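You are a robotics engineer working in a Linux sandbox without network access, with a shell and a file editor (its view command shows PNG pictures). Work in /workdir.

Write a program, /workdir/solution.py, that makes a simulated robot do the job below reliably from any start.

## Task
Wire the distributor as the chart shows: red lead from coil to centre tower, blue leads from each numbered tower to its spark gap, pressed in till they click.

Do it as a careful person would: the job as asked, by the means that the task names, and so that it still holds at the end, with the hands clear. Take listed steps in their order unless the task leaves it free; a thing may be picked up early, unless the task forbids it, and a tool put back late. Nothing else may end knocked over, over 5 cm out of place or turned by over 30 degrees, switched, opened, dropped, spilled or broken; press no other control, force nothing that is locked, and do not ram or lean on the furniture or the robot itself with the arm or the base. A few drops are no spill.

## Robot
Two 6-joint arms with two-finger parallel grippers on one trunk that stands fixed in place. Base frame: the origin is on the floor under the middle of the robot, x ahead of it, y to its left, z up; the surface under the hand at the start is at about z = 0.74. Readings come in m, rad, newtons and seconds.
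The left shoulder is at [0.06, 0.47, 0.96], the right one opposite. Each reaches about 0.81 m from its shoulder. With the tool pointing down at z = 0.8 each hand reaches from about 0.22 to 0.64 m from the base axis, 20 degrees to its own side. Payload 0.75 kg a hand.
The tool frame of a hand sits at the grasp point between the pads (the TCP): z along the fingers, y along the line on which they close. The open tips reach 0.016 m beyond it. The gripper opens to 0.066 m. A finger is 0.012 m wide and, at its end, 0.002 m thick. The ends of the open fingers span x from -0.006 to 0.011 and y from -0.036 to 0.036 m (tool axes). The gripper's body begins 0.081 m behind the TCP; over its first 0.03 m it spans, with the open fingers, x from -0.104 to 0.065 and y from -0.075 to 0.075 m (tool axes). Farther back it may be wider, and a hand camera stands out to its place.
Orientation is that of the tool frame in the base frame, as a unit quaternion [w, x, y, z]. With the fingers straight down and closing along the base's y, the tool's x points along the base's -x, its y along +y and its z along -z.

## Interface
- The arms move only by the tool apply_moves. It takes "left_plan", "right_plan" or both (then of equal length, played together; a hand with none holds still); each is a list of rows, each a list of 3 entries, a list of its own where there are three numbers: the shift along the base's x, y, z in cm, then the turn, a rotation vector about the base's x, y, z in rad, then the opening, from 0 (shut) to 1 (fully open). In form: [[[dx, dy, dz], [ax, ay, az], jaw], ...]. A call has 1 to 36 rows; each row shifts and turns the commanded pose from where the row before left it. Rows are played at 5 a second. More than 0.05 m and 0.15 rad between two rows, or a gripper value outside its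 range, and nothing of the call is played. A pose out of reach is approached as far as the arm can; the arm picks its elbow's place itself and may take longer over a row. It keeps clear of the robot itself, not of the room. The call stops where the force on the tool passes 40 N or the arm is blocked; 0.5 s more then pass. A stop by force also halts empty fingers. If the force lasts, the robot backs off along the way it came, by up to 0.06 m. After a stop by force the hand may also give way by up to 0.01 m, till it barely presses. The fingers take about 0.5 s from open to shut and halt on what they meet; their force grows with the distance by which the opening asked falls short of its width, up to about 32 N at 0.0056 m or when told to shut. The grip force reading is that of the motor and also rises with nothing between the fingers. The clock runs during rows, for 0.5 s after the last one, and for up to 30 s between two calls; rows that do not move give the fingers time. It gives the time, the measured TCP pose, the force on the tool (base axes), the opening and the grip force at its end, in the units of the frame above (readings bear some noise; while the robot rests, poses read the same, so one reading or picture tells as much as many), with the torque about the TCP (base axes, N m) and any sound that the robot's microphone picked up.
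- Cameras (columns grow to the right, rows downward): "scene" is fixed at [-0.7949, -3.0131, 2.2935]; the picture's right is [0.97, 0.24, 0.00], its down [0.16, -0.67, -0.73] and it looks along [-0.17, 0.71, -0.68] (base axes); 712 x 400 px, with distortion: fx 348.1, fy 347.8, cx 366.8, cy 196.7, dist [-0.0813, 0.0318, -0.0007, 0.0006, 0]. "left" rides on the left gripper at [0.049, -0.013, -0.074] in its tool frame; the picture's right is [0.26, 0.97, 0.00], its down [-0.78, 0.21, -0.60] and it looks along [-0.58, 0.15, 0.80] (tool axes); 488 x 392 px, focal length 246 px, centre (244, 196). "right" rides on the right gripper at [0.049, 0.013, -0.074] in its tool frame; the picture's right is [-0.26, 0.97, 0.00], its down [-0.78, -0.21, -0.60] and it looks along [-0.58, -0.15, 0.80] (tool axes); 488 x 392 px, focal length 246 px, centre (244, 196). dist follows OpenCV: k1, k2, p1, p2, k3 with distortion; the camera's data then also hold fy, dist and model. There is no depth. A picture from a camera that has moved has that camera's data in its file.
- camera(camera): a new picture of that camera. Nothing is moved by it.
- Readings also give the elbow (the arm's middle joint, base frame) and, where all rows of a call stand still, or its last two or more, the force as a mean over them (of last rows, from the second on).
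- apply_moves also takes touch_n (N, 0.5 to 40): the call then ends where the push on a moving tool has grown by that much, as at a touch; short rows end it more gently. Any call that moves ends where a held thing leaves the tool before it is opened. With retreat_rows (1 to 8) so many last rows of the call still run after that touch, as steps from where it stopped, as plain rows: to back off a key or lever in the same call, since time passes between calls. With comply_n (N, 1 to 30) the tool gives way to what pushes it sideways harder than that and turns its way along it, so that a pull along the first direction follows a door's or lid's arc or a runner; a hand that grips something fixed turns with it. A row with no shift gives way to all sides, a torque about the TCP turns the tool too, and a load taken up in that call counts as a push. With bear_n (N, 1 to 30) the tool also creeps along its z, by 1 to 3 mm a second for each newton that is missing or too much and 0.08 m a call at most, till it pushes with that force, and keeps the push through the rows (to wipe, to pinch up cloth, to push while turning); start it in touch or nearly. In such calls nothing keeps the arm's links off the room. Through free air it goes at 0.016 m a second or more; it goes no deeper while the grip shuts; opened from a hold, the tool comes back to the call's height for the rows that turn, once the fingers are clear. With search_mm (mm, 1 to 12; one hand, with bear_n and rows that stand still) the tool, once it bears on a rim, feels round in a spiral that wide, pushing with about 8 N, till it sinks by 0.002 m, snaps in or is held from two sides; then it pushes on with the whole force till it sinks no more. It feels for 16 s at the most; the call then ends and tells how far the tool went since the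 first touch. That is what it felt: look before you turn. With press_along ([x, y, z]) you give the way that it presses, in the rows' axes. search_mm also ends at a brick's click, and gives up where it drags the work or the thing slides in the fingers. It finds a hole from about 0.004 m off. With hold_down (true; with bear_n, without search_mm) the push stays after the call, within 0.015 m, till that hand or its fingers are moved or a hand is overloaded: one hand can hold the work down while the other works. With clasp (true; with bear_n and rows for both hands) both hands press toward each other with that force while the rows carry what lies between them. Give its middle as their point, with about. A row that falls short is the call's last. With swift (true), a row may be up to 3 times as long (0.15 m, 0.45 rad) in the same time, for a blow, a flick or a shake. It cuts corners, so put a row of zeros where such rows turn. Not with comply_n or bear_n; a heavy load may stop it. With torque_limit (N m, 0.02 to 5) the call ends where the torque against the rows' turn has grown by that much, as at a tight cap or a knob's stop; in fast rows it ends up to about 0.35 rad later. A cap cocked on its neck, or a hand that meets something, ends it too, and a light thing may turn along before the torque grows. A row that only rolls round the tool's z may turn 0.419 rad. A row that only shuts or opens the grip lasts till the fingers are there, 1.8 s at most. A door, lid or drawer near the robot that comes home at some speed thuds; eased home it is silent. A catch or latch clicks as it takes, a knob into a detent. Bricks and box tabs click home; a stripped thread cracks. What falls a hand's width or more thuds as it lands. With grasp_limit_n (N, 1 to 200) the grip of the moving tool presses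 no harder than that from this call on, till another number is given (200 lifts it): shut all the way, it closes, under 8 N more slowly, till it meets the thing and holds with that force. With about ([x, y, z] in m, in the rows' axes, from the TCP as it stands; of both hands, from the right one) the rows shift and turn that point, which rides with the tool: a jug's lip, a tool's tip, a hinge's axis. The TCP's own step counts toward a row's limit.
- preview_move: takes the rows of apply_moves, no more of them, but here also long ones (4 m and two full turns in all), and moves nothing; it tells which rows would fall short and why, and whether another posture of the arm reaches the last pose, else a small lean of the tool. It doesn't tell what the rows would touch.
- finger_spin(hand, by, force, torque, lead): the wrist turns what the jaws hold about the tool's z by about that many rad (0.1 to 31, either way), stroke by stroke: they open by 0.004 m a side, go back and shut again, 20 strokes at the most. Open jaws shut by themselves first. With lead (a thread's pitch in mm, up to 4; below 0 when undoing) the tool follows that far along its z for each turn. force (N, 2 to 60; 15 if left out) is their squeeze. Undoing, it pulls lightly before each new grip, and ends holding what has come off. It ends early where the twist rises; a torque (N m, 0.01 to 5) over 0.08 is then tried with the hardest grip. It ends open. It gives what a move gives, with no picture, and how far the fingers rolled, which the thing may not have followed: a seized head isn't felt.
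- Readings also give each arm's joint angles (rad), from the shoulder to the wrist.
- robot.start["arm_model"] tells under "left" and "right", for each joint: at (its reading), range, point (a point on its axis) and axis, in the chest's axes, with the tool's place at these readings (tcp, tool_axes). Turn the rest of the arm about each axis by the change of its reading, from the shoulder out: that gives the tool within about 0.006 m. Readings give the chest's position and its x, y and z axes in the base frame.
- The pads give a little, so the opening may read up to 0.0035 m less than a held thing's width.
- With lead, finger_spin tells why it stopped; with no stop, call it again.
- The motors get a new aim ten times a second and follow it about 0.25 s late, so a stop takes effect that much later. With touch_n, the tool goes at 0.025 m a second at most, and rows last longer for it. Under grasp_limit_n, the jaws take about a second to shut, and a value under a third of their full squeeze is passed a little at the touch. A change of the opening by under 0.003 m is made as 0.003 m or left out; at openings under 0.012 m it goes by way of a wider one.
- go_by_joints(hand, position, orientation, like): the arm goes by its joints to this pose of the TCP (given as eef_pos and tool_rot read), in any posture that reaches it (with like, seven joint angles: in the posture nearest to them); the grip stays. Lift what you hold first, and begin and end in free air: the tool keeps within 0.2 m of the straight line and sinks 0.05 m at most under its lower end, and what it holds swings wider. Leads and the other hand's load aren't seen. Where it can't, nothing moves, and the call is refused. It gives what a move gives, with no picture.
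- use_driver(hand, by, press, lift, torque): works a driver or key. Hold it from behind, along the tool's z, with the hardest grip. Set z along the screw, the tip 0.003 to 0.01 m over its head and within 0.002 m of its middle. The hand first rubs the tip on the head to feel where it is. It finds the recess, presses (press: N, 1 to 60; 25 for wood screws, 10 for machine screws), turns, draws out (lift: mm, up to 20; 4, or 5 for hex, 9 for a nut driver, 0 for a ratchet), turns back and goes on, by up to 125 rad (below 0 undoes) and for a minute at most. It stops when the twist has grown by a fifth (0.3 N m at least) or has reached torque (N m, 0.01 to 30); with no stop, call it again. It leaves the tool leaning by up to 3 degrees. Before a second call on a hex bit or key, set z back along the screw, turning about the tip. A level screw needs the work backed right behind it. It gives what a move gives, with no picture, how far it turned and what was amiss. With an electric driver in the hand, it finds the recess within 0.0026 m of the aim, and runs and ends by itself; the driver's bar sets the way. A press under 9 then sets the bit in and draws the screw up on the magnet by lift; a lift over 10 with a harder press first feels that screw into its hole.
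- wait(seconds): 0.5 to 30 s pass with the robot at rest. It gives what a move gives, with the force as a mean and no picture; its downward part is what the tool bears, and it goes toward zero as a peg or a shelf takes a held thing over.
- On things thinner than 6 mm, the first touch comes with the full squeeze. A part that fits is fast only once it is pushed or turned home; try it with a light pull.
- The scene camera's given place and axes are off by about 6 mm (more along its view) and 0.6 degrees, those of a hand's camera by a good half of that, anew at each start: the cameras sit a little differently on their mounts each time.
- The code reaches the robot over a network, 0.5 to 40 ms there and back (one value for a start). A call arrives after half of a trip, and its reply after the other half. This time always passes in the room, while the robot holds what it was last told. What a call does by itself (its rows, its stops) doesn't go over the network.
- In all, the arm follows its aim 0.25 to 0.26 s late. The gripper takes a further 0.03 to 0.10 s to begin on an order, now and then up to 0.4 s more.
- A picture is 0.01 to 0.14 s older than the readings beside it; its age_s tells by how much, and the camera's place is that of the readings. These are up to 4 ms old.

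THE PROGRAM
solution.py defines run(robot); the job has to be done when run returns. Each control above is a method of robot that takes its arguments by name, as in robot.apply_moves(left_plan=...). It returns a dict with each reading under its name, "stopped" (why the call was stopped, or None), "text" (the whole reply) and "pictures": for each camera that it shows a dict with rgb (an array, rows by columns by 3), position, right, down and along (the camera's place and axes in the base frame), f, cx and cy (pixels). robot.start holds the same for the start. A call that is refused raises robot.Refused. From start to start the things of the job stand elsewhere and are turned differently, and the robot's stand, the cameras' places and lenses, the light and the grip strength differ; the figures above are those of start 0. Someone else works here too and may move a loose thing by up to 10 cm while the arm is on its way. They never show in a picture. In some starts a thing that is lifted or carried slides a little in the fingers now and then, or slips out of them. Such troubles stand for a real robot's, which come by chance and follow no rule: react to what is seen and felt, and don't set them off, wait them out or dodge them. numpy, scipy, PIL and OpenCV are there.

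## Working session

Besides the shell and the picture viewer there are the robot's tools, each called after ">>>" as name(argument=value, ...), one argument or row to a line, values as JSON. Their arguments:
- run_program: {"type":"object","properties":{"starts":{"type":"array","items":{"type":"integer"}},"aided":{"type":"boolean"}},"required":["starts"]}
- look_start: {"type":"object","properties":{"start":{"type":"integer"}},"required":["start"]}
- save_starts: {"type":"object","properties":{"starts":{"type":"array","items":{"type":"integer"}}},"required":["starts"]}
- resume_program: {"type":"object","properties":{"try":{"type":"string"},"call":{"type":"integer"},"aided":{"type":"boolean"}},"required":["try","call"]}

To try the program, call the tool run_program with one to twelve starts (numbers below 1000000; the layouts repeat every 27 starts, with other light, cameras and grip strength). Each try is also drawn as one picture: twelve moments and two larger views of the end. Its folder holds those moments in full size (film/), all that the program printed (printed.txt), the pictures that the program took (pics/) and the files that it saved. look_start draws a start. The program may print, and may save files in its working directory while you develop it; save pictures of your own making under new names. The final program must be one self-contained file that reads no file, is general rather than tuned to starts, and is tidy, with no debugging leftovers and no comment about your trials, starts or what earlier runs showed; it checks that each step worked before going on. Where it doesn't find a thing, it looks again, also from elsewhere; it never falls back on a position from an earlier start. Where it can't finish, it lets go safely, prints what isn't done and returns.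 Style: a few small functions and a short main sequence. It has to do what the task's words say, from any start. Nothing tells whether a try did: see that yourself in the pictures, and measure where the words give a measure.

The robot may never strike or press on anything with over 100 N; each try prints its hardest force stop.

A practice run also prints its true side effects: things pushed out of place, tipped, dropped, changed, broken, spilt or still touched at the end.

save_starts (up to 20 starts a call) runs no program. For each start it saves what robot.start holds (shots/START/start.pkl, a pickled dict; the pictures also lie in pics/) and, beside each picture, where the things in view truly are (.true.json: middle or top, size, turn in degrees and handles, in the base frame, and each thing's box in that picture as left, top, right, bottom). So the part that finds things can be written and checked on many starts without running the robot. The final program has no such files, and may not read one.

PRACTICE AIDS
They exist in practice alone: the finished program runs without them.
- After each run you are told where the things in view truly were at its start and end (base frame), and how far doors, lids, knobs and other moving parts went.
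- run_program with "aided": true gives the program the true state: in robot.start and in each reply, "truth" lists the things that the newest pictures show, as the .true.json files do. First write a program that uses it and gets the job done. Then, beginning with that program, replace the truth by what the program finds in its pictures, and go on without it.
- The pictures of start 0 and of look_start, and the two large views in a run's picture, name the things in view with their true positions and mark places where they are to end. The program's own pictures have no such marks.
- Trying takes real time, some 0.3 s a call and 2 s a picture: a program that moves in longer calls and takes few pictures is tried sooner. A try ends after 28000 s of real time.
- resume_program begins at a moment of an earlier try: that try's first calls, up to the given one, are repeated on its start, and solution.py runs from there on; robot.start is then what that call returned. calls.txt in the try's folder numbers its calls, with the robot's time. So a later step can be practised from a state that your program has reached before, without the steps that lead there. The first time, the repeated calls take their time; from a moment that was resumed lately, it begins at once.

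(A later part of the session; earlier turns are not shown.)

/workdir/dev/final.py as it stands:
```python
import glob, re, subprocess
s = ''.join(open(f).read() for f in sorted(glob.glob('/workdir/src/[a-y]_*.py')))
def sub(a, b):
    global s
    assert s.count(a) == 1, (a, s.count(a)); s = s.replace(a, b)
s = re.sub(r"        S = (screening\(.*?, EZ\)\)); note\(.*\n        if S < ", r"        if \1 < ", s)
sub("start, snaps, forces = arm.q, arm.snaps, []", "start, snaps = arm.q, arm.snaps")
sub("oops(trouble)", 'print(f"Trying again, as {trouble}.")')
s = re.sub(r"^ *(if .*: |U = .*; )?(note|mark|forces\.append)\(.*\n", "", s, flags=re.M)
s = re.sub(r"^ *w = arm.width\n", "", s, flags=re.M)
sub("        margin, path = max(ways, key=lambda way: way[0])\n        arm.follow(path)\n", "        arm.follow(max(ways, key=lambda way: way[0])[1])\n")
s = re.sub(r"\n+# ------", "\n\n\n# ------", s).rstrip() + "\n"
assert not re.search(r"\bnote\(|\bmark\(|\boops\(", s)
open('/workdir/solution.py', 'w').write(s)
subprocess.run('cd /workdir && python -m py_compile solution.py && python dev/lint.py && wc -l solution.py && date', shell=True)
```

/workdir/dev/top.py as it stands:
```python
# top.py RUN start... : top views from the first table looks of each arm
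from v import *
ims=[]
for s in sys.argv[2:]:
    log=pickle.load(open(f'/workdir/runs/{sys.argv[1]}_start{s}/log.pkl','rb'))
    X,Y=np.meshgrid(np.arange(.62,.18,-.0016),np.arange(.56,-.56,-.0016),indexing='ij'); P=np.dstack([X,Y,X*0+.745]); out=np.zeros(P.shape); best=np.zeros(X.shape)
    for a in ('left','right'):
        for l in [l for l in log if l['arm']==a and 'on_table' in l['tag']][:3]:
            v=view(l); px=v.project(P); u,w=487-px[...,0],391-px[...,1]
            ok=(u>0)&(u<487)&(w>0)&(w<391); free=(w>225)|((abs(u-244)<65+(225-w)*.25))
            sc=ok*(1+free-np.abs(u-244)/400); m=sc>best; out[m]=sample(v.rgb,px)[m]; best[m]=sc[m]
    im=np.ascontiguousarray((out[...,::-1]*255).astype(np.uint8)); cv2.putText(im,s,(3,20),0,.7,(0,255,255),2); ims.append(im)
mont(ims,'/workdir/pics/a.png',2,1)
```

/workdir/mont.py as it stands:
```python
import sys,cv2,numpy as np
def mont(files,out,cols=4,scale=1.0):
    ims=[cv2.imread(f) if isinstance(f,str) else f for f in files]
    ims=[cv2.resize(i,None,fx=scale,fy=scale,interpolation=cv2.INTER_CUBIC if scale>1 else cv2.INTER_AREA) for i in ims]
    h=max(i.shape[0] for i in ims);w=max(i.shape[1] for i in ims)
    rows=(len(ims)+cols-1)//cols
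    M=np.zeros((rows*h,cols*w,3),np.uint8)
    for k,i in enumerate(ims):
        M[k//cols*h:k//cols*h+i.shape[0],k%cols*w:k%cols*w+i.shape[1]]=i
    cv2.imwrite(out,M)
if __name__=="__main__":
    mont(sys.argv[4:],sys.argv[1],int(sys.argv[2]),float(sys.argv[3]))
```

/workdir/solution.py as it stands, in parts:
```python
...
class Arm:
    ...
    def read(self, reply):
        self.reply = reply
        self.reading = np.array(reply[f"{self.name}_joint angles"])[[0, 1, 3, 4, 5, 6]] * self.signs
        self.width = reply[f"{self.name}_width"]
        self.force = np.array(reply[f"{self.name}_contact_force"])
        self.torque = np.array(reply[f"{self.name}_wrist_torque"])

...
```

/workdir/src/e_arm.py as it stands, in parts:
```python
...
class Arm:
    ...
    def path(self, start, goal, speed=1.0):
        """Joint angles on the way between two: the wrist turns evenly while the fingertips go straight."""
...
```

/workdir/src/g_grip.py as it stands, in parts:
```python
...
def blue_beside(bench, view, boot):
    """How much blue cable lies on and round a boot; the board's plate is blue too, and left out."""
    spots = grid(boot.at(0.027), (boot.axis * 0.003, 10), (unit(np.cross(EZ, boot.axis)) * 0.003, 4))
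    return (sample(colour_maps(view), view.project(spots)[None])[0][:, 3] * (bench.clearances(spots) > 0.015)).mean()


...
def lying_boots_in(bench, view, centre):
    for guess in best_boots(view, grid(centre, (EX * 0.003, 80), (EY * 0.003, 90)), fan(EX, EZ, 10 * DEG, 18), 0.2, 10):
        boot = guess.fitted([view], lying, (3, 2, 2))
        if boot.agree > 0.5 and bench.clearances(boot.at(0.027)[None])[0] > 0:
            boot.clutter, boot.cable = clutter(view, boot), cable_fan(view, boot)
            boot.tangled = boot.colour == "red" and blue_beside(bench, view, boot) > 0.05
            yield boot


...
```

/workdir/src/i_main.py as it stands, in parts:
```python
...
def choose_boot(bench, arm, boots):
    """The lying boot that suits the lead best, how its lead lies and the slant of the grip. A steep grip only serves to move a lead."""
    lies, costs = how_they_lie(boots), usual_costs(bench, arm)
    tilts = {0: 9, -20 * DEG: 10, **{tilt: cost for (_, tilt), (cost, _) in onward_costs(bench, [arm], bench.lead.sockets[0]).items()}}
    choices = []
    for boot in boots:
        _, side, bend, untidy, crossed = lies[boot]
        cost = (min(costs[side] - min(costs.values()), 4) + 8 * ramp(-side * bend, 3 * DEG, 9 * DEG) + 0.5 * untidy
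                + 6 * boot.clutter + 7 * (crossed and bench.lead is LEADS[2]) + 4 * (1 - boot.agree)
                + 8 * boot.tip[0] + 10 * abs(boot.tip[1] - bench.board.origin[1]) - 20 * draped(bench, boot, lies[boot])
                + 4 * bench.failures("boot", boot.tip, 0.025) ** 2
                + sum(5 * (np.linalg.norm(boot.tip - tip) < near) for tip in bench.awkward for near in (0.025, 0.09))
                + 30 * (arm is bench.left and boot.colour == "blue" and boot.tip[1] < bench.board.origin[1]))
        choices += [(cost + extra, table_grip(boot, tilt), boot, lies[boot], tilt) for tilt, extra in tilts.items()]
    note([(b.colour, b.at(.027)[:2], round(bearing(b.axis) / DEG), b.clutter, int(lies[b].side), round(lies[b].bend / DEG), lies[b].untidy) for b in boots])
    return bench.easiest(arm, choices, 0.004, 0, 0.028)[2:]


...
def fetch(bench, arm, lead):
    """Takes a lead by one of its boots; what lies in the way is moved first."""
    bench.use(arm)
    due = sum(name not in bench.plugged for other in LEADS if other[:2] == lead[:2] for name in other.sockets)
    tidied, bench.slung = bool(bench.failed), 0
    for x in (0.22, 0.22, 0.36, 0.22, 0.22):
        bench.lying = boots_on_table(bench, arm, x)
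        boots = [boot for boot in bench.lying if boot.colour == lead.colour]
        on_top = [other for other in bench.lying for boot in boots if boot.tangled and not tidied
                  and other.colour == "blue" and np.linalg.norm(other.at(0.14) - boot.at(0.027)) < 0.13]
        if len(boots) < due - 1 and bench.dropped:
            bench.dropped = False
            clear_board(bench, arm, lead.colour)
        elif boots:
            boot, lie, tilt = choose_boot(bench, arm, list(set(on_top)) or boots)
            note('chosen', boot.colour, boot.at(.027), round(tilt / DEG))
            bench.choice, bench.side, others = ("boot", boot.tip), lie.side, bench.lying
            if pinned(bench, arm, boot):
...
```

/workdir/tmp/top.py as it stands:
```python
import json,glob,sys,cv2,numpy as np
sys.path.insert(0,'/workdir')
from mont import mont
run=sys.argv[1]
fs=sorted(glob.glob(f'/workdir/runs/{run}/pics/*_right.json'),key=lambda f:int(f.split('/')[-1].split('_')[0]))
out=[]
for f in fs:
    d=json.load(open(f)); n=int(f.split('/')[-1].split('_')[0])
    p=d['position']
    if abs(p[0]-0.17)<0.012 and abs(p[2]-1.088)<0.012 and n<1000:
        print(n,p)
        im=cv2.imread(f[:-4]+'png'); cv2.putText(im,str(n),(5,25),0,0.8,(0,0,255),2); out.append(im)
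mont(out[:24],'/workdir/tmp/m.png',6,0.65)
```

View /workdir/tmp/m.png

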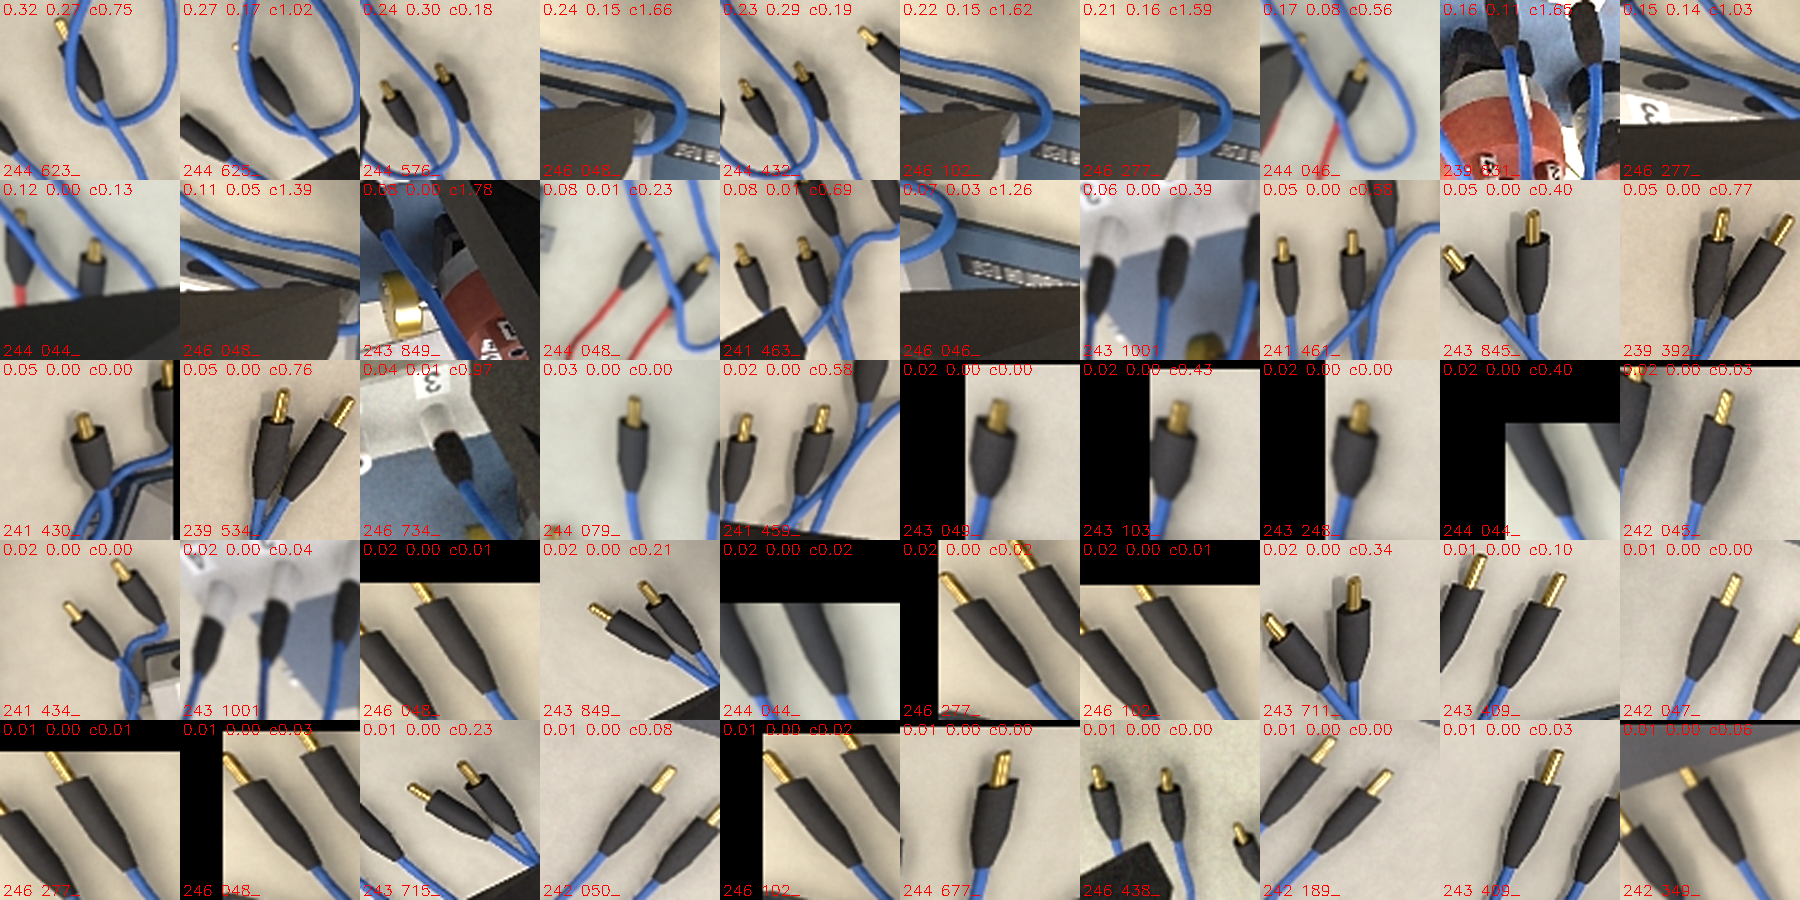

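```bash
cd /workdir && cat src/h_plug.py; sed -n 95,207p src/e_arm.py
```

```text
# ---------------------------------------------------------------- plugging a boot in

Entry = namedtuple("Entry", "cost socket heading way rise", defaults=[0])    # rise keeps a low-hanging free boot off the table


def way_back(point, entry, distance):
    """A point on the way out from a socket: first off the boot, then along the entry's way."""
    return point - 0.02 * level(entry.heading) - distance * level(entry.way) + (0.007 + 0.2 * distance) * EZ


def entries(bench, arm, held, name, headings=None):
    """For each heading of the hand at a socket, how awkward it is and the best way to come and go."""
    widest, veers = (30, [0]) if name == "tower 1" else (115, [0, 0.5, -0.5, 1, -1])    # the red lead is in the way at tower 1
    feet = [bench.board.socket(other) for other in bench.plugged if other.startswith("gap") or other in bench.lead.sockets]
    for heading in bench.heading(arm, np.arange(-10, widest + 1, 5)) if headings is None else headings:
        point, axes = upright_pose(held, bench.board.socket(name) - PIN * EZ, heading)
        cost = max(bench.strain(arm, point + z * EZ, axes, 0.022) for z in (0, 0.03)) + 3 * bench.failures(name, heading, 0.2)
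        cost += 4 * ramp(arm.stretch(point, axes), 0.57, 0.6)
        cost += 8 * (name == "tower 2" and arm is bench.right)    # its fingers wedge against the centre boot
        cost += 6 * max([((point - foot) @ level(heading) > 0.06) * ramp(abs((point - foot) @ axes[:, 1]), 0.077, 0.057)
                         for foot in feet], default=0)    # the gripper's rail must not get caught behind a lead
        ways = [Entry(cost, name, heading, heading + veer) for veer in veers]
        yield ways[0] if cost > 20 else min(entry._replace(cost=cost + 0.3 * abs(entry.way - heading) + sum(
            min(bench.strain(arm, way_back(point, entry, distance), axes, 0.024), 12) / 4 for distance in (0.02, 0.045, 0.07, 0.1)))
            for entry in ways)


def onward_costs(bench, arms, name):
    """For each arm and slant of the grip, how awkward a socket is to reach and from which heading."""
    costs = {}
    for arm in arms:
        for tilt in TILTS:
            entry = min(entries(bench, arm, usual_grip(tilt), name))
            costs[arm, tilt] = entry.cost + 0.7 * ((TILT - tilt) / (8 * DEG)) ** 2 + (arm is not bench.busy), entry.heading
    return costs


def screening(view, boot):
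    """How much of a boot's lower half a blue cable hides."""
    spots = grid(boot.at(0.016), (boot.axis * 0.002, 4), (unit(np.cross(boot.axis, boot.tip - view.eye)) * 0.002, 3))
    return sample(colour_maps(view), view.project(spots)[None])[0, :, 3].mean()


def watch_socket(bench, arm, name):
    """Sets the other hand's camera to look at a socket across this hand's line of sight, where there is room for that."""
    watcher, top, choices = bench.other(arm), bench.board.socket(name), []
    (centres, radii), watcher.opening = arm.balls(*arm.pose(), arm.width), FULL_OPENING
    for heading in bench.heading(watcher, np.arange(-10, 121, 6)):
        for pitch, distance in ((56, 0.22), (46, 0.22), (36, 0.22), (56, 0.28), (46, 0.28), (36, 0.28)):
            pose = watcher.watch_pose(top, heading, pitch * DEG, distance)
            sight = top + 0.004 * EZ - np.outer(np.arange(0.02, 0.2, 0.006), tool_axes(heading, (pitch + 17) * DEG)[:, 2])
            clear = min(bench.clearances(sight).min(), (cdist(sight, centres) - radii).min())
            to_cables = cdist(bench.board.local(sight), obstacles(bench.plugged)[1]).min(initial=1)
            apart = (cdist(watcher.balls(*pose, FULL_OPENING)[0], centres) - radii).min()
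            choices.append((8 * (level(heading) @ level(bearing(arm.pose()[1][:, 2]))) ** 2 + 6 * ramp(clear, 0.008, 0)
                            + 3 * ramp(to_cables, 0.022, 0.01) + 10 * ramp(apart, 0.08, 0.04) + 15 * (distance - 0.22), pose, heading))
    for _ in range(3):
        cost, pose, heading = bench.easiest(watcher, choices, 0.02)
        if cost + bench.strain(watcher, *pose, FULL_OPENING, 0.02) > 8:
            return
        bench.watcher, choices = watcher, [choice for choice in choices if abs(choice[2] - heading) > 3 * DEG]
        with suppress(Trouble):
            bench.travel(watcher, *pose, 2)
        S = screening(bench.close_look(watcher), Boot(top, EZ)); note('watch', cost, round(heading / DEG), S)
        if S < 0.12:
            return


def seen_across(boot, view, side):
    """Corrects a held boot's range, and its slant toward its own hand's camera, by a view from the side."""
    sight, grip = level(bearing(boot.tip - view.eye)), boot.at(GRIP_AT)
    guesses = [Boot(boot.tip + a * sight, grip - boot.tip + (b - a) * sight, boot.colour)
               for a in np.arange(-12, 13, 3) * MM for b in (-1.5 * MM, 1.5 * MM)]
    return max((guess.fitted([view, side], lambda fit: np.r_[(fit.at(GRIP_AT) - grip) / 0.003, (fit.axis - boot.axis) / 0.15], (3, 2, 2))
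                for guess in guesses), key=lambda fit: fit.agree)


def pin_offset(bench, arm, name, pin_free=False):
    """From the socket's mouth to the pin's tip, and the turn that would set the boot upright."""
    view = bench.close_look(arm)
    boot = measure_held(arm, view, pin_free and not bench.watcher)
    if bench.watcher and (side := bench.close_look(bench.watcher)).agree > 60 and screening(side, boot) < 0.3:
        note('  one', ((boot.tip - bench.board.socket(name)) / MM).round(1), (boot.axis[:2] / DEG).round(1), int(side.agree))
        boot = seen_across(boot, view, side)
        arm.held = in_tool(boot, *arm.seen_pose(view))
    if view.agree < 10:
        raise Trouble(f"the {name} can't be made out")
    offset = boot.tip - bench.board.socket(name)
    if offset[2] < -6 * MM and sample(colour_maps(view), view.project(boot.at(0.002))[None, None])[0, 0, 1] > 0.8:
        offset[:2] = 0.012 * unit(view.eye - boot.tip)[:2]    # brass that shows below the mouth is before the post
    note('  off', (offset / MM).round(1), (boot.axis[:2] / DEG).round(1), int(view.agree), boot.agree)
    return offset, np.cross(boot.axis, EZ)


def hover(bench, arm, name):
    """Brings the pin just above the socket's mouth, with the boot upright; gives its height."""
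    for attempt in range(9):
        offset, spin = pin_offset(bench, arm, name, True)
        swing = arm.jacobian(arm.held.tip)[:, 1]
        miss, upright = offset - 0.004 * swing / swing[2], np.linalg.norm(spin) < (1.5 + 0.5 * attempt) * DEG
        if attempt == 8 or upright and np.hypot(*miss[:2]) < (1 + 0.1 * attempt) * MM and abs(miss[2]) < 2.5 * MM:
            return offset[2]
        if offset[2] < 1 * MM:
            if attempt == 0 or np.linalg.norm(arm.force) > 15:
                arm.relax()
            arm.shift((0.006 - offset[2]) * EZ, arm.held.tip)
        elif upright:
            arm.shift(-miss * (1 if attempt < 3 else 0.7), arm.held.tip)
        else:
            arm.lean(spin, arm.held.tip)


def enter(bench, arm, name):
    """Sets the pin lightly on the socket and nudges it, by sight, till it has dropped into the hole."""
    for _ in range(4):
        arm.lower(hover(bench, arm, name) + 0.007, arm.held.tip)
        note('lowered')
        for nudges in range(6):
            offset, spin = pin_offset(bench, arm, name)
            aside = np.hypot(*offset[:2])
            if offset[2] < -1.4 * MM and aside < min(-offset[2] - 0.3 * MM, 3.5 * MM):
                return offset, spin
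            if aside > 5 * MM or offset[2] < -5 * MM or nudges == 5:
                break
            arm.shift(np.r_[-1.3 * offset[:2], -0.0015 - max(offset[2], 0)], arm.held.tip)
    raise Trouble(f"the pin did not find the {name}")


def press(arm, most):
    """Pushes straight down, ever harder and giving way to the sides, till just after the boot has snapped in."""
    start, snaps, forces = arm.q, arm.snaps, []
    with suppress(Trouble):
        for _ in range(16):
            last = arm.snaps > snaps
            step = arm.jacobian(arm.held.tip).T @ np.r_[0.5 * arm.force[:2], np.clip(arm.force[2] - most, -4, 0)] / STIFFNESS
            step[3:] += 0.3 * (start - arm.q)[3:]
            arm.command([step / 2] * 2)
            forces.append(f'{arm.force[2]:.0f}/{np.hypot(*arm.force[:2]):.0f}/{(arm.pose(start)[0] - arm.pose()[0])[2] / MM:.0f}' + '*' * (arm.snaps > snaps))
            if last or arm.pose(start)[0][2] - arm.pose()[0][2] > 0.018:
                break
    arm.relax()
    note('  press', *forces)


def pull(arm):
    """Tugs the held boot upward, ever harder, till it has come out of its socket."""
    start = arm.pose()[0][2]
    for force in (48, 52, 56, 56):
        step = arm.jacobian(arm.held.tip)[2] * force / STIFFNESS
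        with suppress(Trouble):
            arm.command([arm.take_up(step / 2), step / 2], rest=2)
        note('PULL', force, arm.force, (arm.pose()[0][2] - start) / MM)
        with suppress(Trouble):
            arm.relax()
        if arm.pose()[0][2] > start + PIN:
            return


def grip_higher(arm):
    """Moves the fingers back up a boot that stands in its socket, if they have slid down it."""
    short = 0.006 - (TIPS - arm.held.at(PIN)) @ arm.held.axis
    if short > 0.002:
        note('higher', short / MM)
        arm.grip(0.021)
        before = arm.pose()[0]
        arm.shift(short * EZ)
        arm.held = Boot(arm.held.tip - (arm.pose()[0] - before)[2] * arm.held.axis, arm.held.axis, arm.held.colour)
        arm.grip(0)


def push_home(bench, arm, name):
    """Enters and presses till the boot has been heard to snap in and is seen to sit deep, or is seen to sit on its post."""
    watch_socket(bench, arm, name)
    snaps, (offset, spin) = arm.snaps, pin_offset(bench, arm, name, True)
    for most in (30, 34, 36, 37):
        if offset[2] > -6 * MM or np.hypot(*offset[:2]) > 9 * MM:
            offset, spin = enter(bench, arm, name)
        else:
            grip_higher(arm)
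        if np.linalg.norm(spin) > 1.2 * DEG:
            arm.lean(spin, arm.held.tip)
        press(arm, most)
        offset, spin = pin_offset(bench, arm, name)
        if offset[2] < (-10 if arm.snaps > snaps else -13) * MM and np.hypot(*offset[:2]) < 9 * MM and (arm.snaps > snaps or most > 30):
            return
    raise Trouble(f"the boot did not snap into the {name}")


def withdraw(bench, arm, entry, distance):
    """Draws the hand back along an entry's way. Where a lead hooks an end of its rail, as lead 1 would on the way from
    its tower, it turns out of the loop; where one is wound round it, it rolls to either side to let that slide off."""
    (point, axes), gone, roll, hooks = arm.pose(), 0, 0, 0
    while hooks < 6:
        start, hooked = point + 0.05 * (roll * axes[:, 1] + abs(roll) * EZ), True
        pose = bench.nearly(arm, way_back(start, entry, gone), axes @ turn(EZ * roll))
        if gone > (0.1 if roll else 0.04) and bench.strain(arm, *pose, arm.opening) > 20:
            return
        with suppress(Trouble):
            arm.go(*pose, 1, 1)
            hooked = np.linalg.norm(arm.force) > 11 and gone > 0
        if hooks or hooked or entry.socket == 'tower 1': note('hooked' if hooked else '  out', gone, roll, (arm.force @ arm.pose()[1]).round(), arm.torque[2], round(bearing(arm.pose()[1][:, 2]) / DEG))
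        side = int(entry.socket == "tower 1" and 0.02 < gone < 0.05 and not hooks)
        if hooked:
            side = np.sign(arm.torque[2]) * (abs(arm.torque[2]) > 0.032 * np.linalg.norm(arm.force))
        if side:
            spin, hook = turn(EZ * 0.28 * side), axes @ np.array([0, -0.07 * side, -0.089])
            point, axes = point + hook - spin @ hook + 0.01 * side * axes[:, 1], spin @ axes
        elif hooked:
            roll = -1.15 * roll or -0.6 * arm.side
        elif gone >= (0.15 if hooks else distance):
            return
        gone, hooks = max(gone - 0.035, 0.01) if hooked else gone + 0.016, hooks + hooked
    raise Trouble("a lead has hooked the hand")


def face_lead(bench, arm, goal):
    """Where the lead is beside the hand and has to go over to its other side, first turns so that it passes before the fingers."""
    (point, axes), anchor = arm.pose(), bench.anchor()
    heading = bearing(axes[:, 2] - axes[:, 0])
    aside = wrap(bearing(anchor - point) - heading)
    if abs(aside) > 75 * DEG and aside * ((anchor - goal[0]) @ goal[1][:, 1]) < 0:
        heading += 0.6 * np.sign(aside)
        pose = bench.nearly(arm, *upright_pose(arm.held, anchor + 0.03 * EZ - 0.085 * level(heading), heading))
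        note('face', round(aside / DEG), round(heading / DEG), bench.strain(arm, *pose, arm.width))
        if bench.strain(arm, *pose, arm.width) < 8:
            bench.travel(arm, *pose)


def bring(bench, arm, entry):
    """Carries the held boot to just above a socket; gives the entry as it was made."""
    name, top, height = entry.socket, bench.board.socket(entry.socket), 0.024 + entry.rise
    point, axes = upright_pose(arm.held, top + height * EZ, entry.heading)
    if bench.anchor() is not None:
        face_lead(bench, arm, (point, axes))
    bench.travel(arm, *bench.nearly(arm, way_back(point, entry, 0.11), axes))
    arm.feel_slack()
    measure_held(arm, bench.close_look(arm))
    entry = min(entries(bench, arm, arm.held, name, entry.heading + np.arange(-3, 4) * 3 * DEG),
                key=lambda other: other.cost + 3 * abs(other.heading - entry.heading))
    note('entry', name, 'cost', entry.cost, 'h', round(entry.heading / DEG), 'w', round(entry.way / DEG))
    if entry.cost > 30:
        raise Trouble(f"the hand can't get at the {name} with the boot as it is held")
    point, axes = upright_pose(arm.held, top + height * EZ, entry.heading)
    for distance in (0.055, 0):
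        arm.go(*bench.nearly(arm, way_back(point, entry, distance), axes), 1, 0.012)
    arm.go(*upright_pose(arm.held, top + 0.009 * EZ, entry.heading), 0.6, 0.005)
    note('  force', arm.force)
    return entry


def plug(bench, arm, entry):
    """Plugs the held boot into a socket, lets go of it and draws back."""
    bench.choice = entry.socket, entry.heading
    if np.linalg.norm(arm.place(arm.held.at(0.008)) - bench.board.socket(entry.socket)) > 0.012:
        entry = bring(bench, arm, entry)
    bench.doubtful = arm, entry.socket
    push_home(bench, arm, entry.socket)
    bench.plugged, bench.doubtful = bench.plugged + (entry.socket,), None
    arm.release(0.024)
    bench.dismiss_watcher()
    withdraw(bench, arm, entry, 0.15 if bench.anchor() is None else 0.05)
            path.append(np.clip(q, JOINT_LOW, JOINT_HIGH))
        return path[:-1] + [goal]

    def rows(self, step):
        """Moves the joints' aims by a step; gives it as one row, or as several where it is too long for that."""
        for parts in range(1, 200):
            poses = [self.pose(self.aim + share * step) for share in np.linspace(0, 1, parts + 1)]
            moves = np.array([(100 * (p1 - p0), turn_of(r1 @ r0.T)) for (p0, r0), (p1, r1) in zip(poses, poses[1:])])
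            if (np.linalg.norm(moves, axis=2) < [4.2, 0.13]).all():
                break
        self.aim = self.aim + step
        return [[*move, float(np.clip(self.opening / FULL_OPENING, 0, 1))] for move in moves.tolist()]

    def command(self, steps, rest=1, **options):
        """Plays steps of the joints' aims, and counts the snaps that are heard meanwhile."""
        rows = [row for step in list(steps) + [np.zeros(6)] * rest for row in self.rows(step)]
        for first in range(0, len(rows), 36):
            self.read(self.robot.apply_moves(**{f"{self.name}_plan": rows[first:first + 36]}, **options))
            text = self.reply["text"]
            self.snaps += bool(re.search(r"^heard.*(snap|click)", text, re.M))
            short = any(float(m) > 0.004 or float(rad) > 0.02 for m, rad in re.findall(r"short by ([\d.]+) m and ([\d.]+) rad", text))
            if short or self.reply["stopped"] or "commanded pose is now" in text:
                self.aim, self.lag = self.reading - self.sag * short, np.minimum(self.sag, self.slack)
                raise Trouble(f"the {self.name} arm did not get through its move ({self.reply['stopped'] or 'fell short'})")

    def take_up(self, change):
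        """The step of the aims that makes this change of the joints in spite of their slack."""
        slack = np.where(np.abs(change) > 2e-4, self.slack * np.sign(change) - self.lag, 0)
        self.lag = self.lag + slack
        return change + slack

    def feel_slack(self):
        """Rocks the joints a little in free air to learn their slack and sag in this posture."""
        trails = []
        for way in np.array([[1, 1, -1, 1, 1, 1], [-1, -1, 1, -1, -1, -1]]):
            self.command([(self.reading - self.sag + way * (1.3 * SLACK + 0.004) - self.aim) / 3] * 3)
            trails.append(self.aim - self.reading)
        self.sag, self.lag = -(trails[0] + trails[1]) / 2, (trails[1] - trails[0]) / 2
        self.slack = np.clip(np.abs(self.lag), 0.4 * SLACK, 1.6 * SLACK)
        note('  slack', (self.slack * 1e3).round(), (self.sag * 1e3).round())

    def relax(self):
        """Takes the load off the hand without moving it."""
        self.lag = np.zeros(6)
        self.command([(self.reading - self.sag - self.aim) / 3] * 3)

    def follow(self, path):
        self.trail += path
        self.command([self.take_up(step) for step in np.diff([self.q, *path], axis=0)])

    def retrace(self):
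        """Goes back the way it came, to where the boot was taken."""
        self.follow(self.trail[np.abs(self.trail - self.q).max(axis=1).argmin()::-1])

    def move(self, q, speed=1.0):
        self.follow(self.path(self.q, q, speed))

    def reset(self, point, axes):
        """Goes to a pose in free air from any posture, and so learns exactly where the joints are aimed."""
        q, (*xyz, w) = self.solve(point, axes), Rotation.from_matrix(axes).as_quat()
        try:
            self.read(self.robot.go_by_joints(hand=self.name, position=point.tolist(), orientation=[w, *xyz],
                                              like=np.insert(q * self.signs, 2, 0).tolist()))
        except self.robot.Refused as refusal:
            raise Trouble(f"the {self.name} arm can't go to its rest: {refusal}")
        self.aim = q
        self.lag = np.clip(q + self.sag - self.reading, -self.slack, self.slack)

    def go(self, point, axes=None, speed=1.0, within=0.006):
        q = self.solve(point, self.pose()[1] if axes is None else axes)
        if q is None:
            raise Trouble(f"the {self.name} arm can't reach {point.round(2)}")
        for _ in range(3):
            self.move(q, speed)
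            if np.linalg.norm(self.pose()[0] - point) < within:
                break
            if np.linalg.norm(self.force) > 16:
                raise Trouble(f"something is in the {self.name} hand's way")

    def shift(self, vector, offset=np.zeros(3)):
        """A small move of a point that rides with the tool, by the three big joints; one that overshoots has less slack."""
        change = np.r_[np.linalg.solve(self.jacobian(offset)[:, :3], vector), 0, 0, 0]
        goal, reverses = self.q + change, self.lag * change < 0
        self.move(goal, 0.5)
        self.slack = np.clip(self.slack - 0.4 * reverses * np.sign(change) * (self.q - goal), 0.25 * SLACK, self.slack)
        self.lag = np.clip(self.lag, -self.slack, self.slack)

    def lean(self, spin, offset):
        """A small turn about a point that rides with the tool, as far as the wrist can make it without swinging round."""
        def misfit(q):
            return np.r_[10 * (self.place(offset, q) - self.place(offset)), turn_of(self.pose(q)[1] @ axes.T), 0.055 * (q - self.q)]

        axes, bounds = turn(spin) @ self.pose()[1], (np.minimum(JOINT_LOW, self.q - 0.001), np.maximum(JOINT_HIGH, self.q + 0.001))
        self.move(least_squares(misfit, self.q, bounds=bounds, max_nfev=20).x, 0.4)

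    def lower(self, distance, offset):
        """Lets a point that rides with the tool down by the shoulder alone."""
        change = np.zeros(6)
        change[1] = -distance / self.jacobian(offset)[2, 1]
        step = self.take_up(change)
        step[[0, 2]] = -self.lag[[0, 2]]
        self.lag[[0, 2]] = 0
        self.command([step - change] + [change / 3] * 3)

    def grip(self, opening, **options):
        self.opening = opening
        self.command([], rest=3, **options)

    def release(self, opening):
        self.held = None
        self.grip(opening)

    def has_boot(self):
```

```bash
cd /workdir && for r in 240 242; do echo == $r; grep -v "apply_moves$\|camera$" runs/069_start$r/calls.txt | tr '\n' ';' | sed 's/ s go_by_joints/J/g'; echo; done
```

```text
== 240
1 2.4J;4 6.5J;19 39.2J;32 71.0J;165 288.1J;295 503.4J;424 721.6J;554 910.2J;577 944.2J;579 946.0J;666 1093.3J;668 1095.1J;685 1137.0J;687 1139.0J;704 1180.7J;706 1182.7J;799 1308.2J;806 1325.8J;813 1344.0J;
== 242
1 1.9J;4 6.6J;19 41.2J;32 71.5J;153 265.6J;301 502.4J;344 601.2J;346 603.0J;690 1134.6J;692 1136.4J;737 1233.1J;739 1234.9J;937 1438.3J;939 1440.1J;1155 1653.1J;1157 1654.8J;1234 1772.4J;1376 1988.5J;1507 2178.6J;1514 2197.1J;1521 2214.2J;
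```

```bash
cd /workdir && cat > tmp/rng2.py <<'E'
import json,glob,sys,cv2,numpy as np
sys.path.insert(0,'/workdir')
from mont import mont
run,a,b,N=sys.argv[1],int(sys.argv[2]),int(sys.argv[3]),int(sys.argv[4])
fs=sorted(glob.glob(f'/workdir/runs/{run}/pics/*.png'),key=lambda f:int(f.split('/')[-1].split('_')[0]))[3:]
calls=[int(l.split()[0]) for l in open(f'/workdir/runs/{run}/calls.txt') if l.strip().endswith('camera')]
sel=[(c,f) for c,f in zip(calls,fs) if a<=c<=b]; print(len(calls),len(fs),len(sel))
sel=[sel[i] for i in sorted(set(np.linspace(0,len(sel)-1,N).astype(int)))]
out=[]
for c,f in sel:
    im=cv2.imread(f); im=np.clip(im*(230/np.percentile(im,95)),0,255).astype(np.uint8); cv2.putText(im,f'c{c} '+f.split('/')[-1][:-4],(5,25),0,0.8,(0,0,255),2); out.append(im)
mont(out,'/workdir/tmp/m.png',int(sys.argv[5]) if len(sys.argv)>5 else 5,float(sys.argv[6]) if len(sys.argv)>6 else 0.8)
E
python tmp/rng2.py 069_start242 430 1230 20
```

```text
661 661 417
```

View /workdir/tmp/m.png

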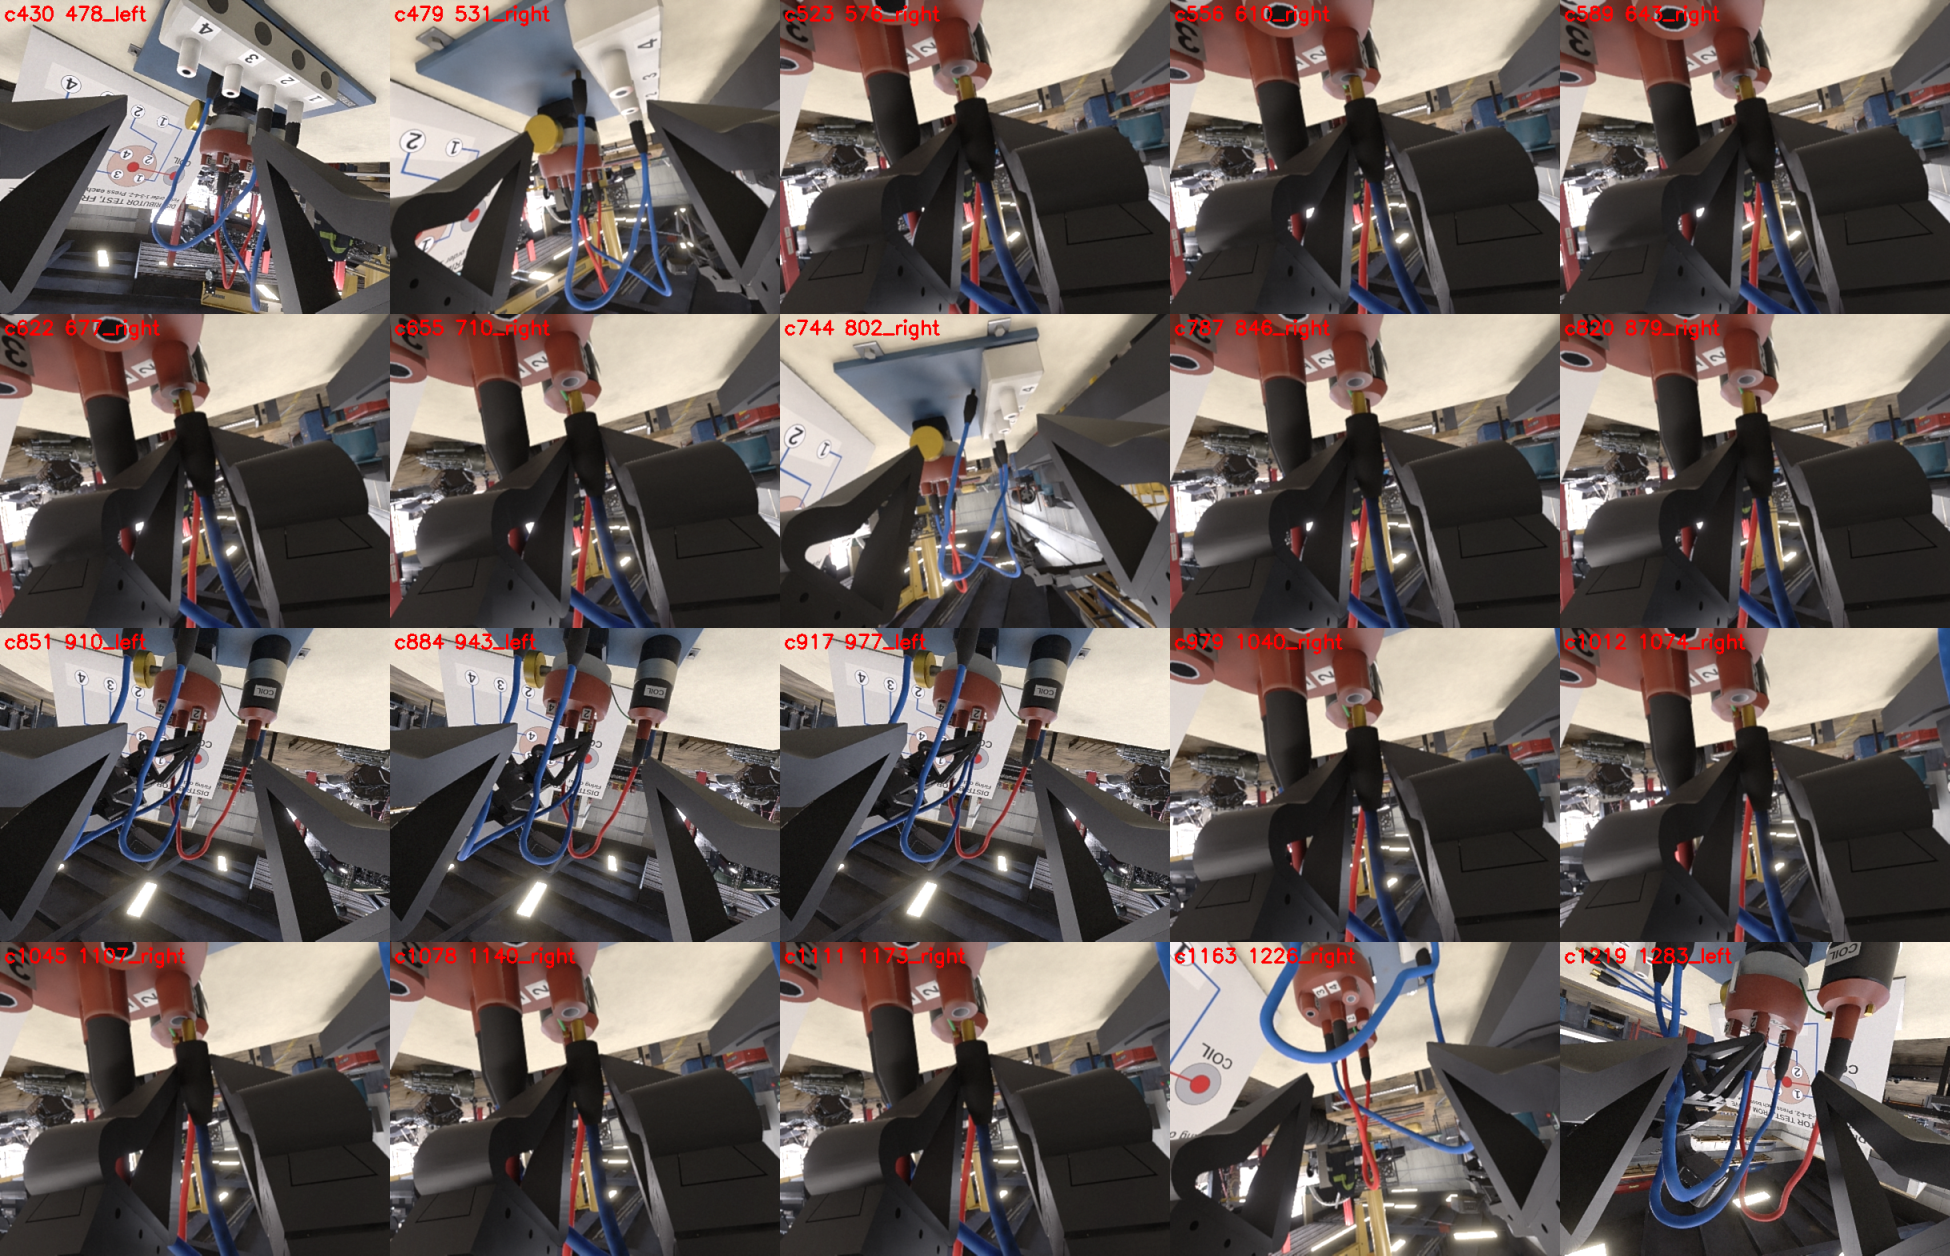

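```bash
cd /workdir && python - <<'E'
def sub(f,a,b):
    s=open(f).read(); assert s.count(a)==1,(a,s.count(a)); open(f,'w').write(s.replace(a,b))
sub('src/g_grip.py','''boot.tangled = boot.colour == "red" and blue_beside(bench, view, boot) > 0.05''','''boot.tangled = blue_beside(bench, view, boot) > (0.05 if boot.colour == "red" else 0.11)''')
sub('src/i_main.py','''        _, side, bend, untidy, crossed = lies[boot]
''','''        fellow, side, bend, untidy, crossed = lies[boot]
''')
sub('src/i_main.py','''                + 8 * boot.tip[0] + 10 * abs''','''                + 16 * boot.tangled + 12 * (fellow or boot).tangled    # the lead on top would come along
                + 8 * boot.tip[0] + 10 * abs''')
sub('src/i_main.py','''for boot in boots if boot.tangled and not tidied
''','''for boot in boots if boot.colour == "red" and boot.tangled and not tidied
''')
E
python dev/final.py && diff final_v3.py solution.py; cp solution.py final_v4.py; cp -r src src_old18; grep -n "bench.lying\b" solution.py
```

```text
2115 solution.py
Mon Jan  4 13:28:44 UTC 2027
1112c1112
<             boot.tangled = boot.colour == "red" and blue_beside(bench, view, boot) > 0.05
---
>             boot.tangled = blue_beside(bench, view, boot) > (0.05 if boot.colour == "red" else 0.11)
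1778c1778
<         _, side, bend, untidy, crossed = lies[boot]
---
>         fellow, side, bend, untidy, crossed = lies[boot]
1780a1781
>                 + 16 * boot.tangled + 12 * (fellow or boot).tangled    # the lead on top would come along
1807c1808
<         on_top = [other for other in bench.lying for boot in boots if boot.tangled and not tidied
---
>         on_top = [other for other in bench.lying for boot in boots if boot.colour == "red" and boot.tangled and not tidied
1234:        gaps = [np.linalg.norm(mine - boot.at(s), axis=1).min() for boot in bench.lying for s in np.arange(0, 0.22, 0.02)]
1319:    pick_up(bench, arm, boot, TILTS[0], bench.lying)
1405:    boot = locate(bench, views(), centre, radius, colour, bench.seated() + bench.lying)
1806:        bench.lying = boots_on_table(bench, arm, x)
1807:        boots = [boot for boot in bench.lying if boot.colour == lead.colour]
1808:        on_top = [other for other in bench.lying for boot in boots if boot.colour == "red" and boot.tangled and not tidied
1815:            bench.choice, bench.side, others = ("boot", boot.tip), lie.side, bench.lying
1823:            bench.lying = [other for other in others if other not in (boot, lie.fellow)]
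```

>>> run_program(
  starts=[244,271],
  aided=false,
)

```text
start 244: the program ran to its end; ended at 1836 s after 1048 calls; force stops 0; side effects: none; picture: runs/070_start244/film.png
truly, at the start (base frame, m): red ignition lead middle [0.476, 0.228, 0.744]; lead boot middle [0.377, 0.269, 0.748], turned -101.0 degrees; lead boot middle [0.369, 0.226, 0.748], turned -101.0 degrees; blue ignition lead middle [0.357, 0.259, 0.75]; lead boot middle [0.247, 0.222, 0.748], turned -76.0 degrees; lead boot middle [0.258, 0.179, 0.748], turned -75.0 degrees; blue ignition lead middle [0.356, -0.158, 0.778]; lead boot middle [0.263, -0.213, 0.749], turned -55.0 degrees; lead boot middle [0.285, -0.25, 0.75], turned -59.0 degrees; blue ignition lead middle [0.461, -0.28, 0.744]; lead boot middle [0.343, -0.319, 0.748], turned -61.0 degrees; lead boot middle [0.364, -0.358, 0.748], turned -61.0 degrees; blue ignition lead middle [0.506, -0.437, 0.744]; lead boot middle [0.382, -0.422, 0.748], turned -87.0 degrees; lead boot middle [0.385, -0.466, 0.748], turned -87.0 degrees; wiring chart middle [0.706, 0.064, 0.873], turned -90.0 degrees
truly, at the end (base frame, m): red ignition lead middle [0.484, 0.051, 1.002]; lead boot middle [0.481, 0.105, 0.898], turned -150.0 degrees; lead boot middle [0.48, 0.0, 0.901], turned -150.0 degrees; blue ignition lead middle [0.424, 0.041, 0.974]; lead boot middle [0.503, 0.024, 0.896], turned -127.0 degrees; lead boot middle [0.368, 0.014, 0.831], turned -128.0 degrees; blue ignition lead middle [0.395, 0.035, 0.919]; lead boot middle [0.456, 0.024, 0.895], turned -164.0 degrees; lead boot middle [0.369, -0.038, 0.831], turned -77.0 degrees; blue ignition lead middle [0.416, -0.033, 0.961]; lead boot middle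 [0.504, -0.024, 0.895], turned 170.0 degrees; lead boot middle [0.368, -0.091, 0.831], turned 6.0 degrees; blue ignition lead middle [0.382, -0.065, 0.953]; lead boot middle [0.456, -0.025, 0.895], turned 173.0 degrees; lead boot middle [0.368, -0.143, 0.831], turned -1.0 degrees
Trying again, as the lead hangs awkwardly from this boot.
Trying again, as the lead hangs awkwardly from this boot.
Trying again, as the left arm did not get through its move (fell short).
Trying again, as the boot in the fingers can't be made out.
Trying again, as the boot in the fingers can't be made out.
Trying again, as the boot in the fingers can't be made out.
All five leads are in.

start 271: the program ran to its end; ended at 1331 s after 778 calls; force stops 0; side effects: none; picture: runs/070_start271/film.png
truly, at the start (base frame, m): red ignition lead middle [0.476, 0.228, 0.744]; lead boot middle [0.377, 0.269, 0.748], turned -101.0 degrees; lead boot middle [0.369, 0.226, 0.748], turned -101.0 degrees; blue ignition lead middle [0.357, 0.259, 0.75]; lead boot middle [0.247, 0.222, 0.748], turned -76.0 degrees; lead boot middle [0.258, 0.179, 0.748], turned -75.0 degrees; blue ignition lead middle [0.356, -0.158, 0.778]; lead boot middle [0.263, -0.213, 0.749], turned -55.0 degrees; lead boot middle [0.285, -0.25, 0.75], turned -59.0 degrees; blue ignition lead middle [0.461, -0.28, 0.744]; lead boot middle [0.343, -0.319, 0.748], turned -61.0 degrees; lead boot middle [0.364, -0.358, 0.748], turned -61.0 degrees; blue ignition lead middle [0.506, -0.437, 0.744]; lead boot middle [0.382, -0.422, 0.748], turned -87.0 degrees; lead boot middle [0.385, -0.466, 0.748], turned -87.0 degrees; wiring chart middle [0.706, 0.064, 0.873], turned -90.0 degrees
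truly, at the end (base frame, m): red ignition lead middle [0.488, 0.049, 1.002]; lead boot middle [0.48, 0.105, 0.898], turned -150.0 degrees; lead boot middle [0.48, 0.0, 0.901], turned -129.0 degrees; blue ignition lead middle [0.434, -0.001, 0.973]; lead boot middle [0.503, 0.024, 0.895], turned -123.0 degrees; lead boot middle [0.368, 0.014, 0.831], turned -129.0 degrees; blue ignition lead middle [0.375, -0.067, 0.944]; lead boot middle [0.368, -0.144, 0.831], turned -132.0 degrees; lead boot middle [0.456, -0.024, 0.895], turned -131.0 degrees; blue ignition lead middle [0.414, -0.052, 0.975]; lead boot middle [0.368, -0.091, 0.831], turned -10.0 degrees; lead boot middle [0.504, -0.024, 0.895], turned -4.0 degrees; blue ignition lead middle [0.399, -0.031, 0.966]; lead boot middle [0.368, -0.038, 0.831], turned -64.0 degrees; lead boot middle [0.456, 0.024, 0.895], turned -113.0 degrees
Trying again, as the lead hangs awkwardly from this boot.
All five leads are in.
```

```bash
cd /workdir && python tmp/top.py 070_start244 | tr '\n' ' ' | cut -c1-900; cp tmp/m.png tmp/m1.png; echo; grep -v "apply_moves$\|camera$" runs/070_start244/calls.txt | tr '\n' ';' | sed 's/ s go_by_joints/J/g'
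```

```text
367 [0.1634, -0.458, 1.0949] 369 [0.1682, -0.3084, 1.0891] 371 [0.1706, -0.1379, 1.0885] 415 [0.1643, -0.4583, 1.0921] 417 [0.1679, -0.3088, 1.0886] 419 [0.1685, -0.1381, 1.0897] 461 [0.1636, -0.4577, 1.0917] 463 [0.1676, -0.3076, 1.0908] 465 [0.1692, -0.1377, 1.0877] 811 [0.1633, -0.4583, 1.0911] 813 [0.1678, -0.3082, 1.0917] 815 [0.1674, -0.1366, 1.0865] 963 [0.163, -0.457, 1.093] 965 [0.1686, -0.3076, 1.09] 967 [0.1687, -0.1383, 1.0867] 

1 2.1J;4 6.4J;19 40.4J;32 71.9J;194 345.5J;323 543.6J;367 648.0J;369 649.6J;410 739.9J;412 741.5J;511 945.8J;513 947.5J;565 1052.6J;567 1054.9J;642 1166.3J;644 1168.0J;672 1214.7J;674 1216.4J;750 1328.9J;900 1594.7J;1034 1803.3J;1041 1819.7J;1048 1836.2J;
```

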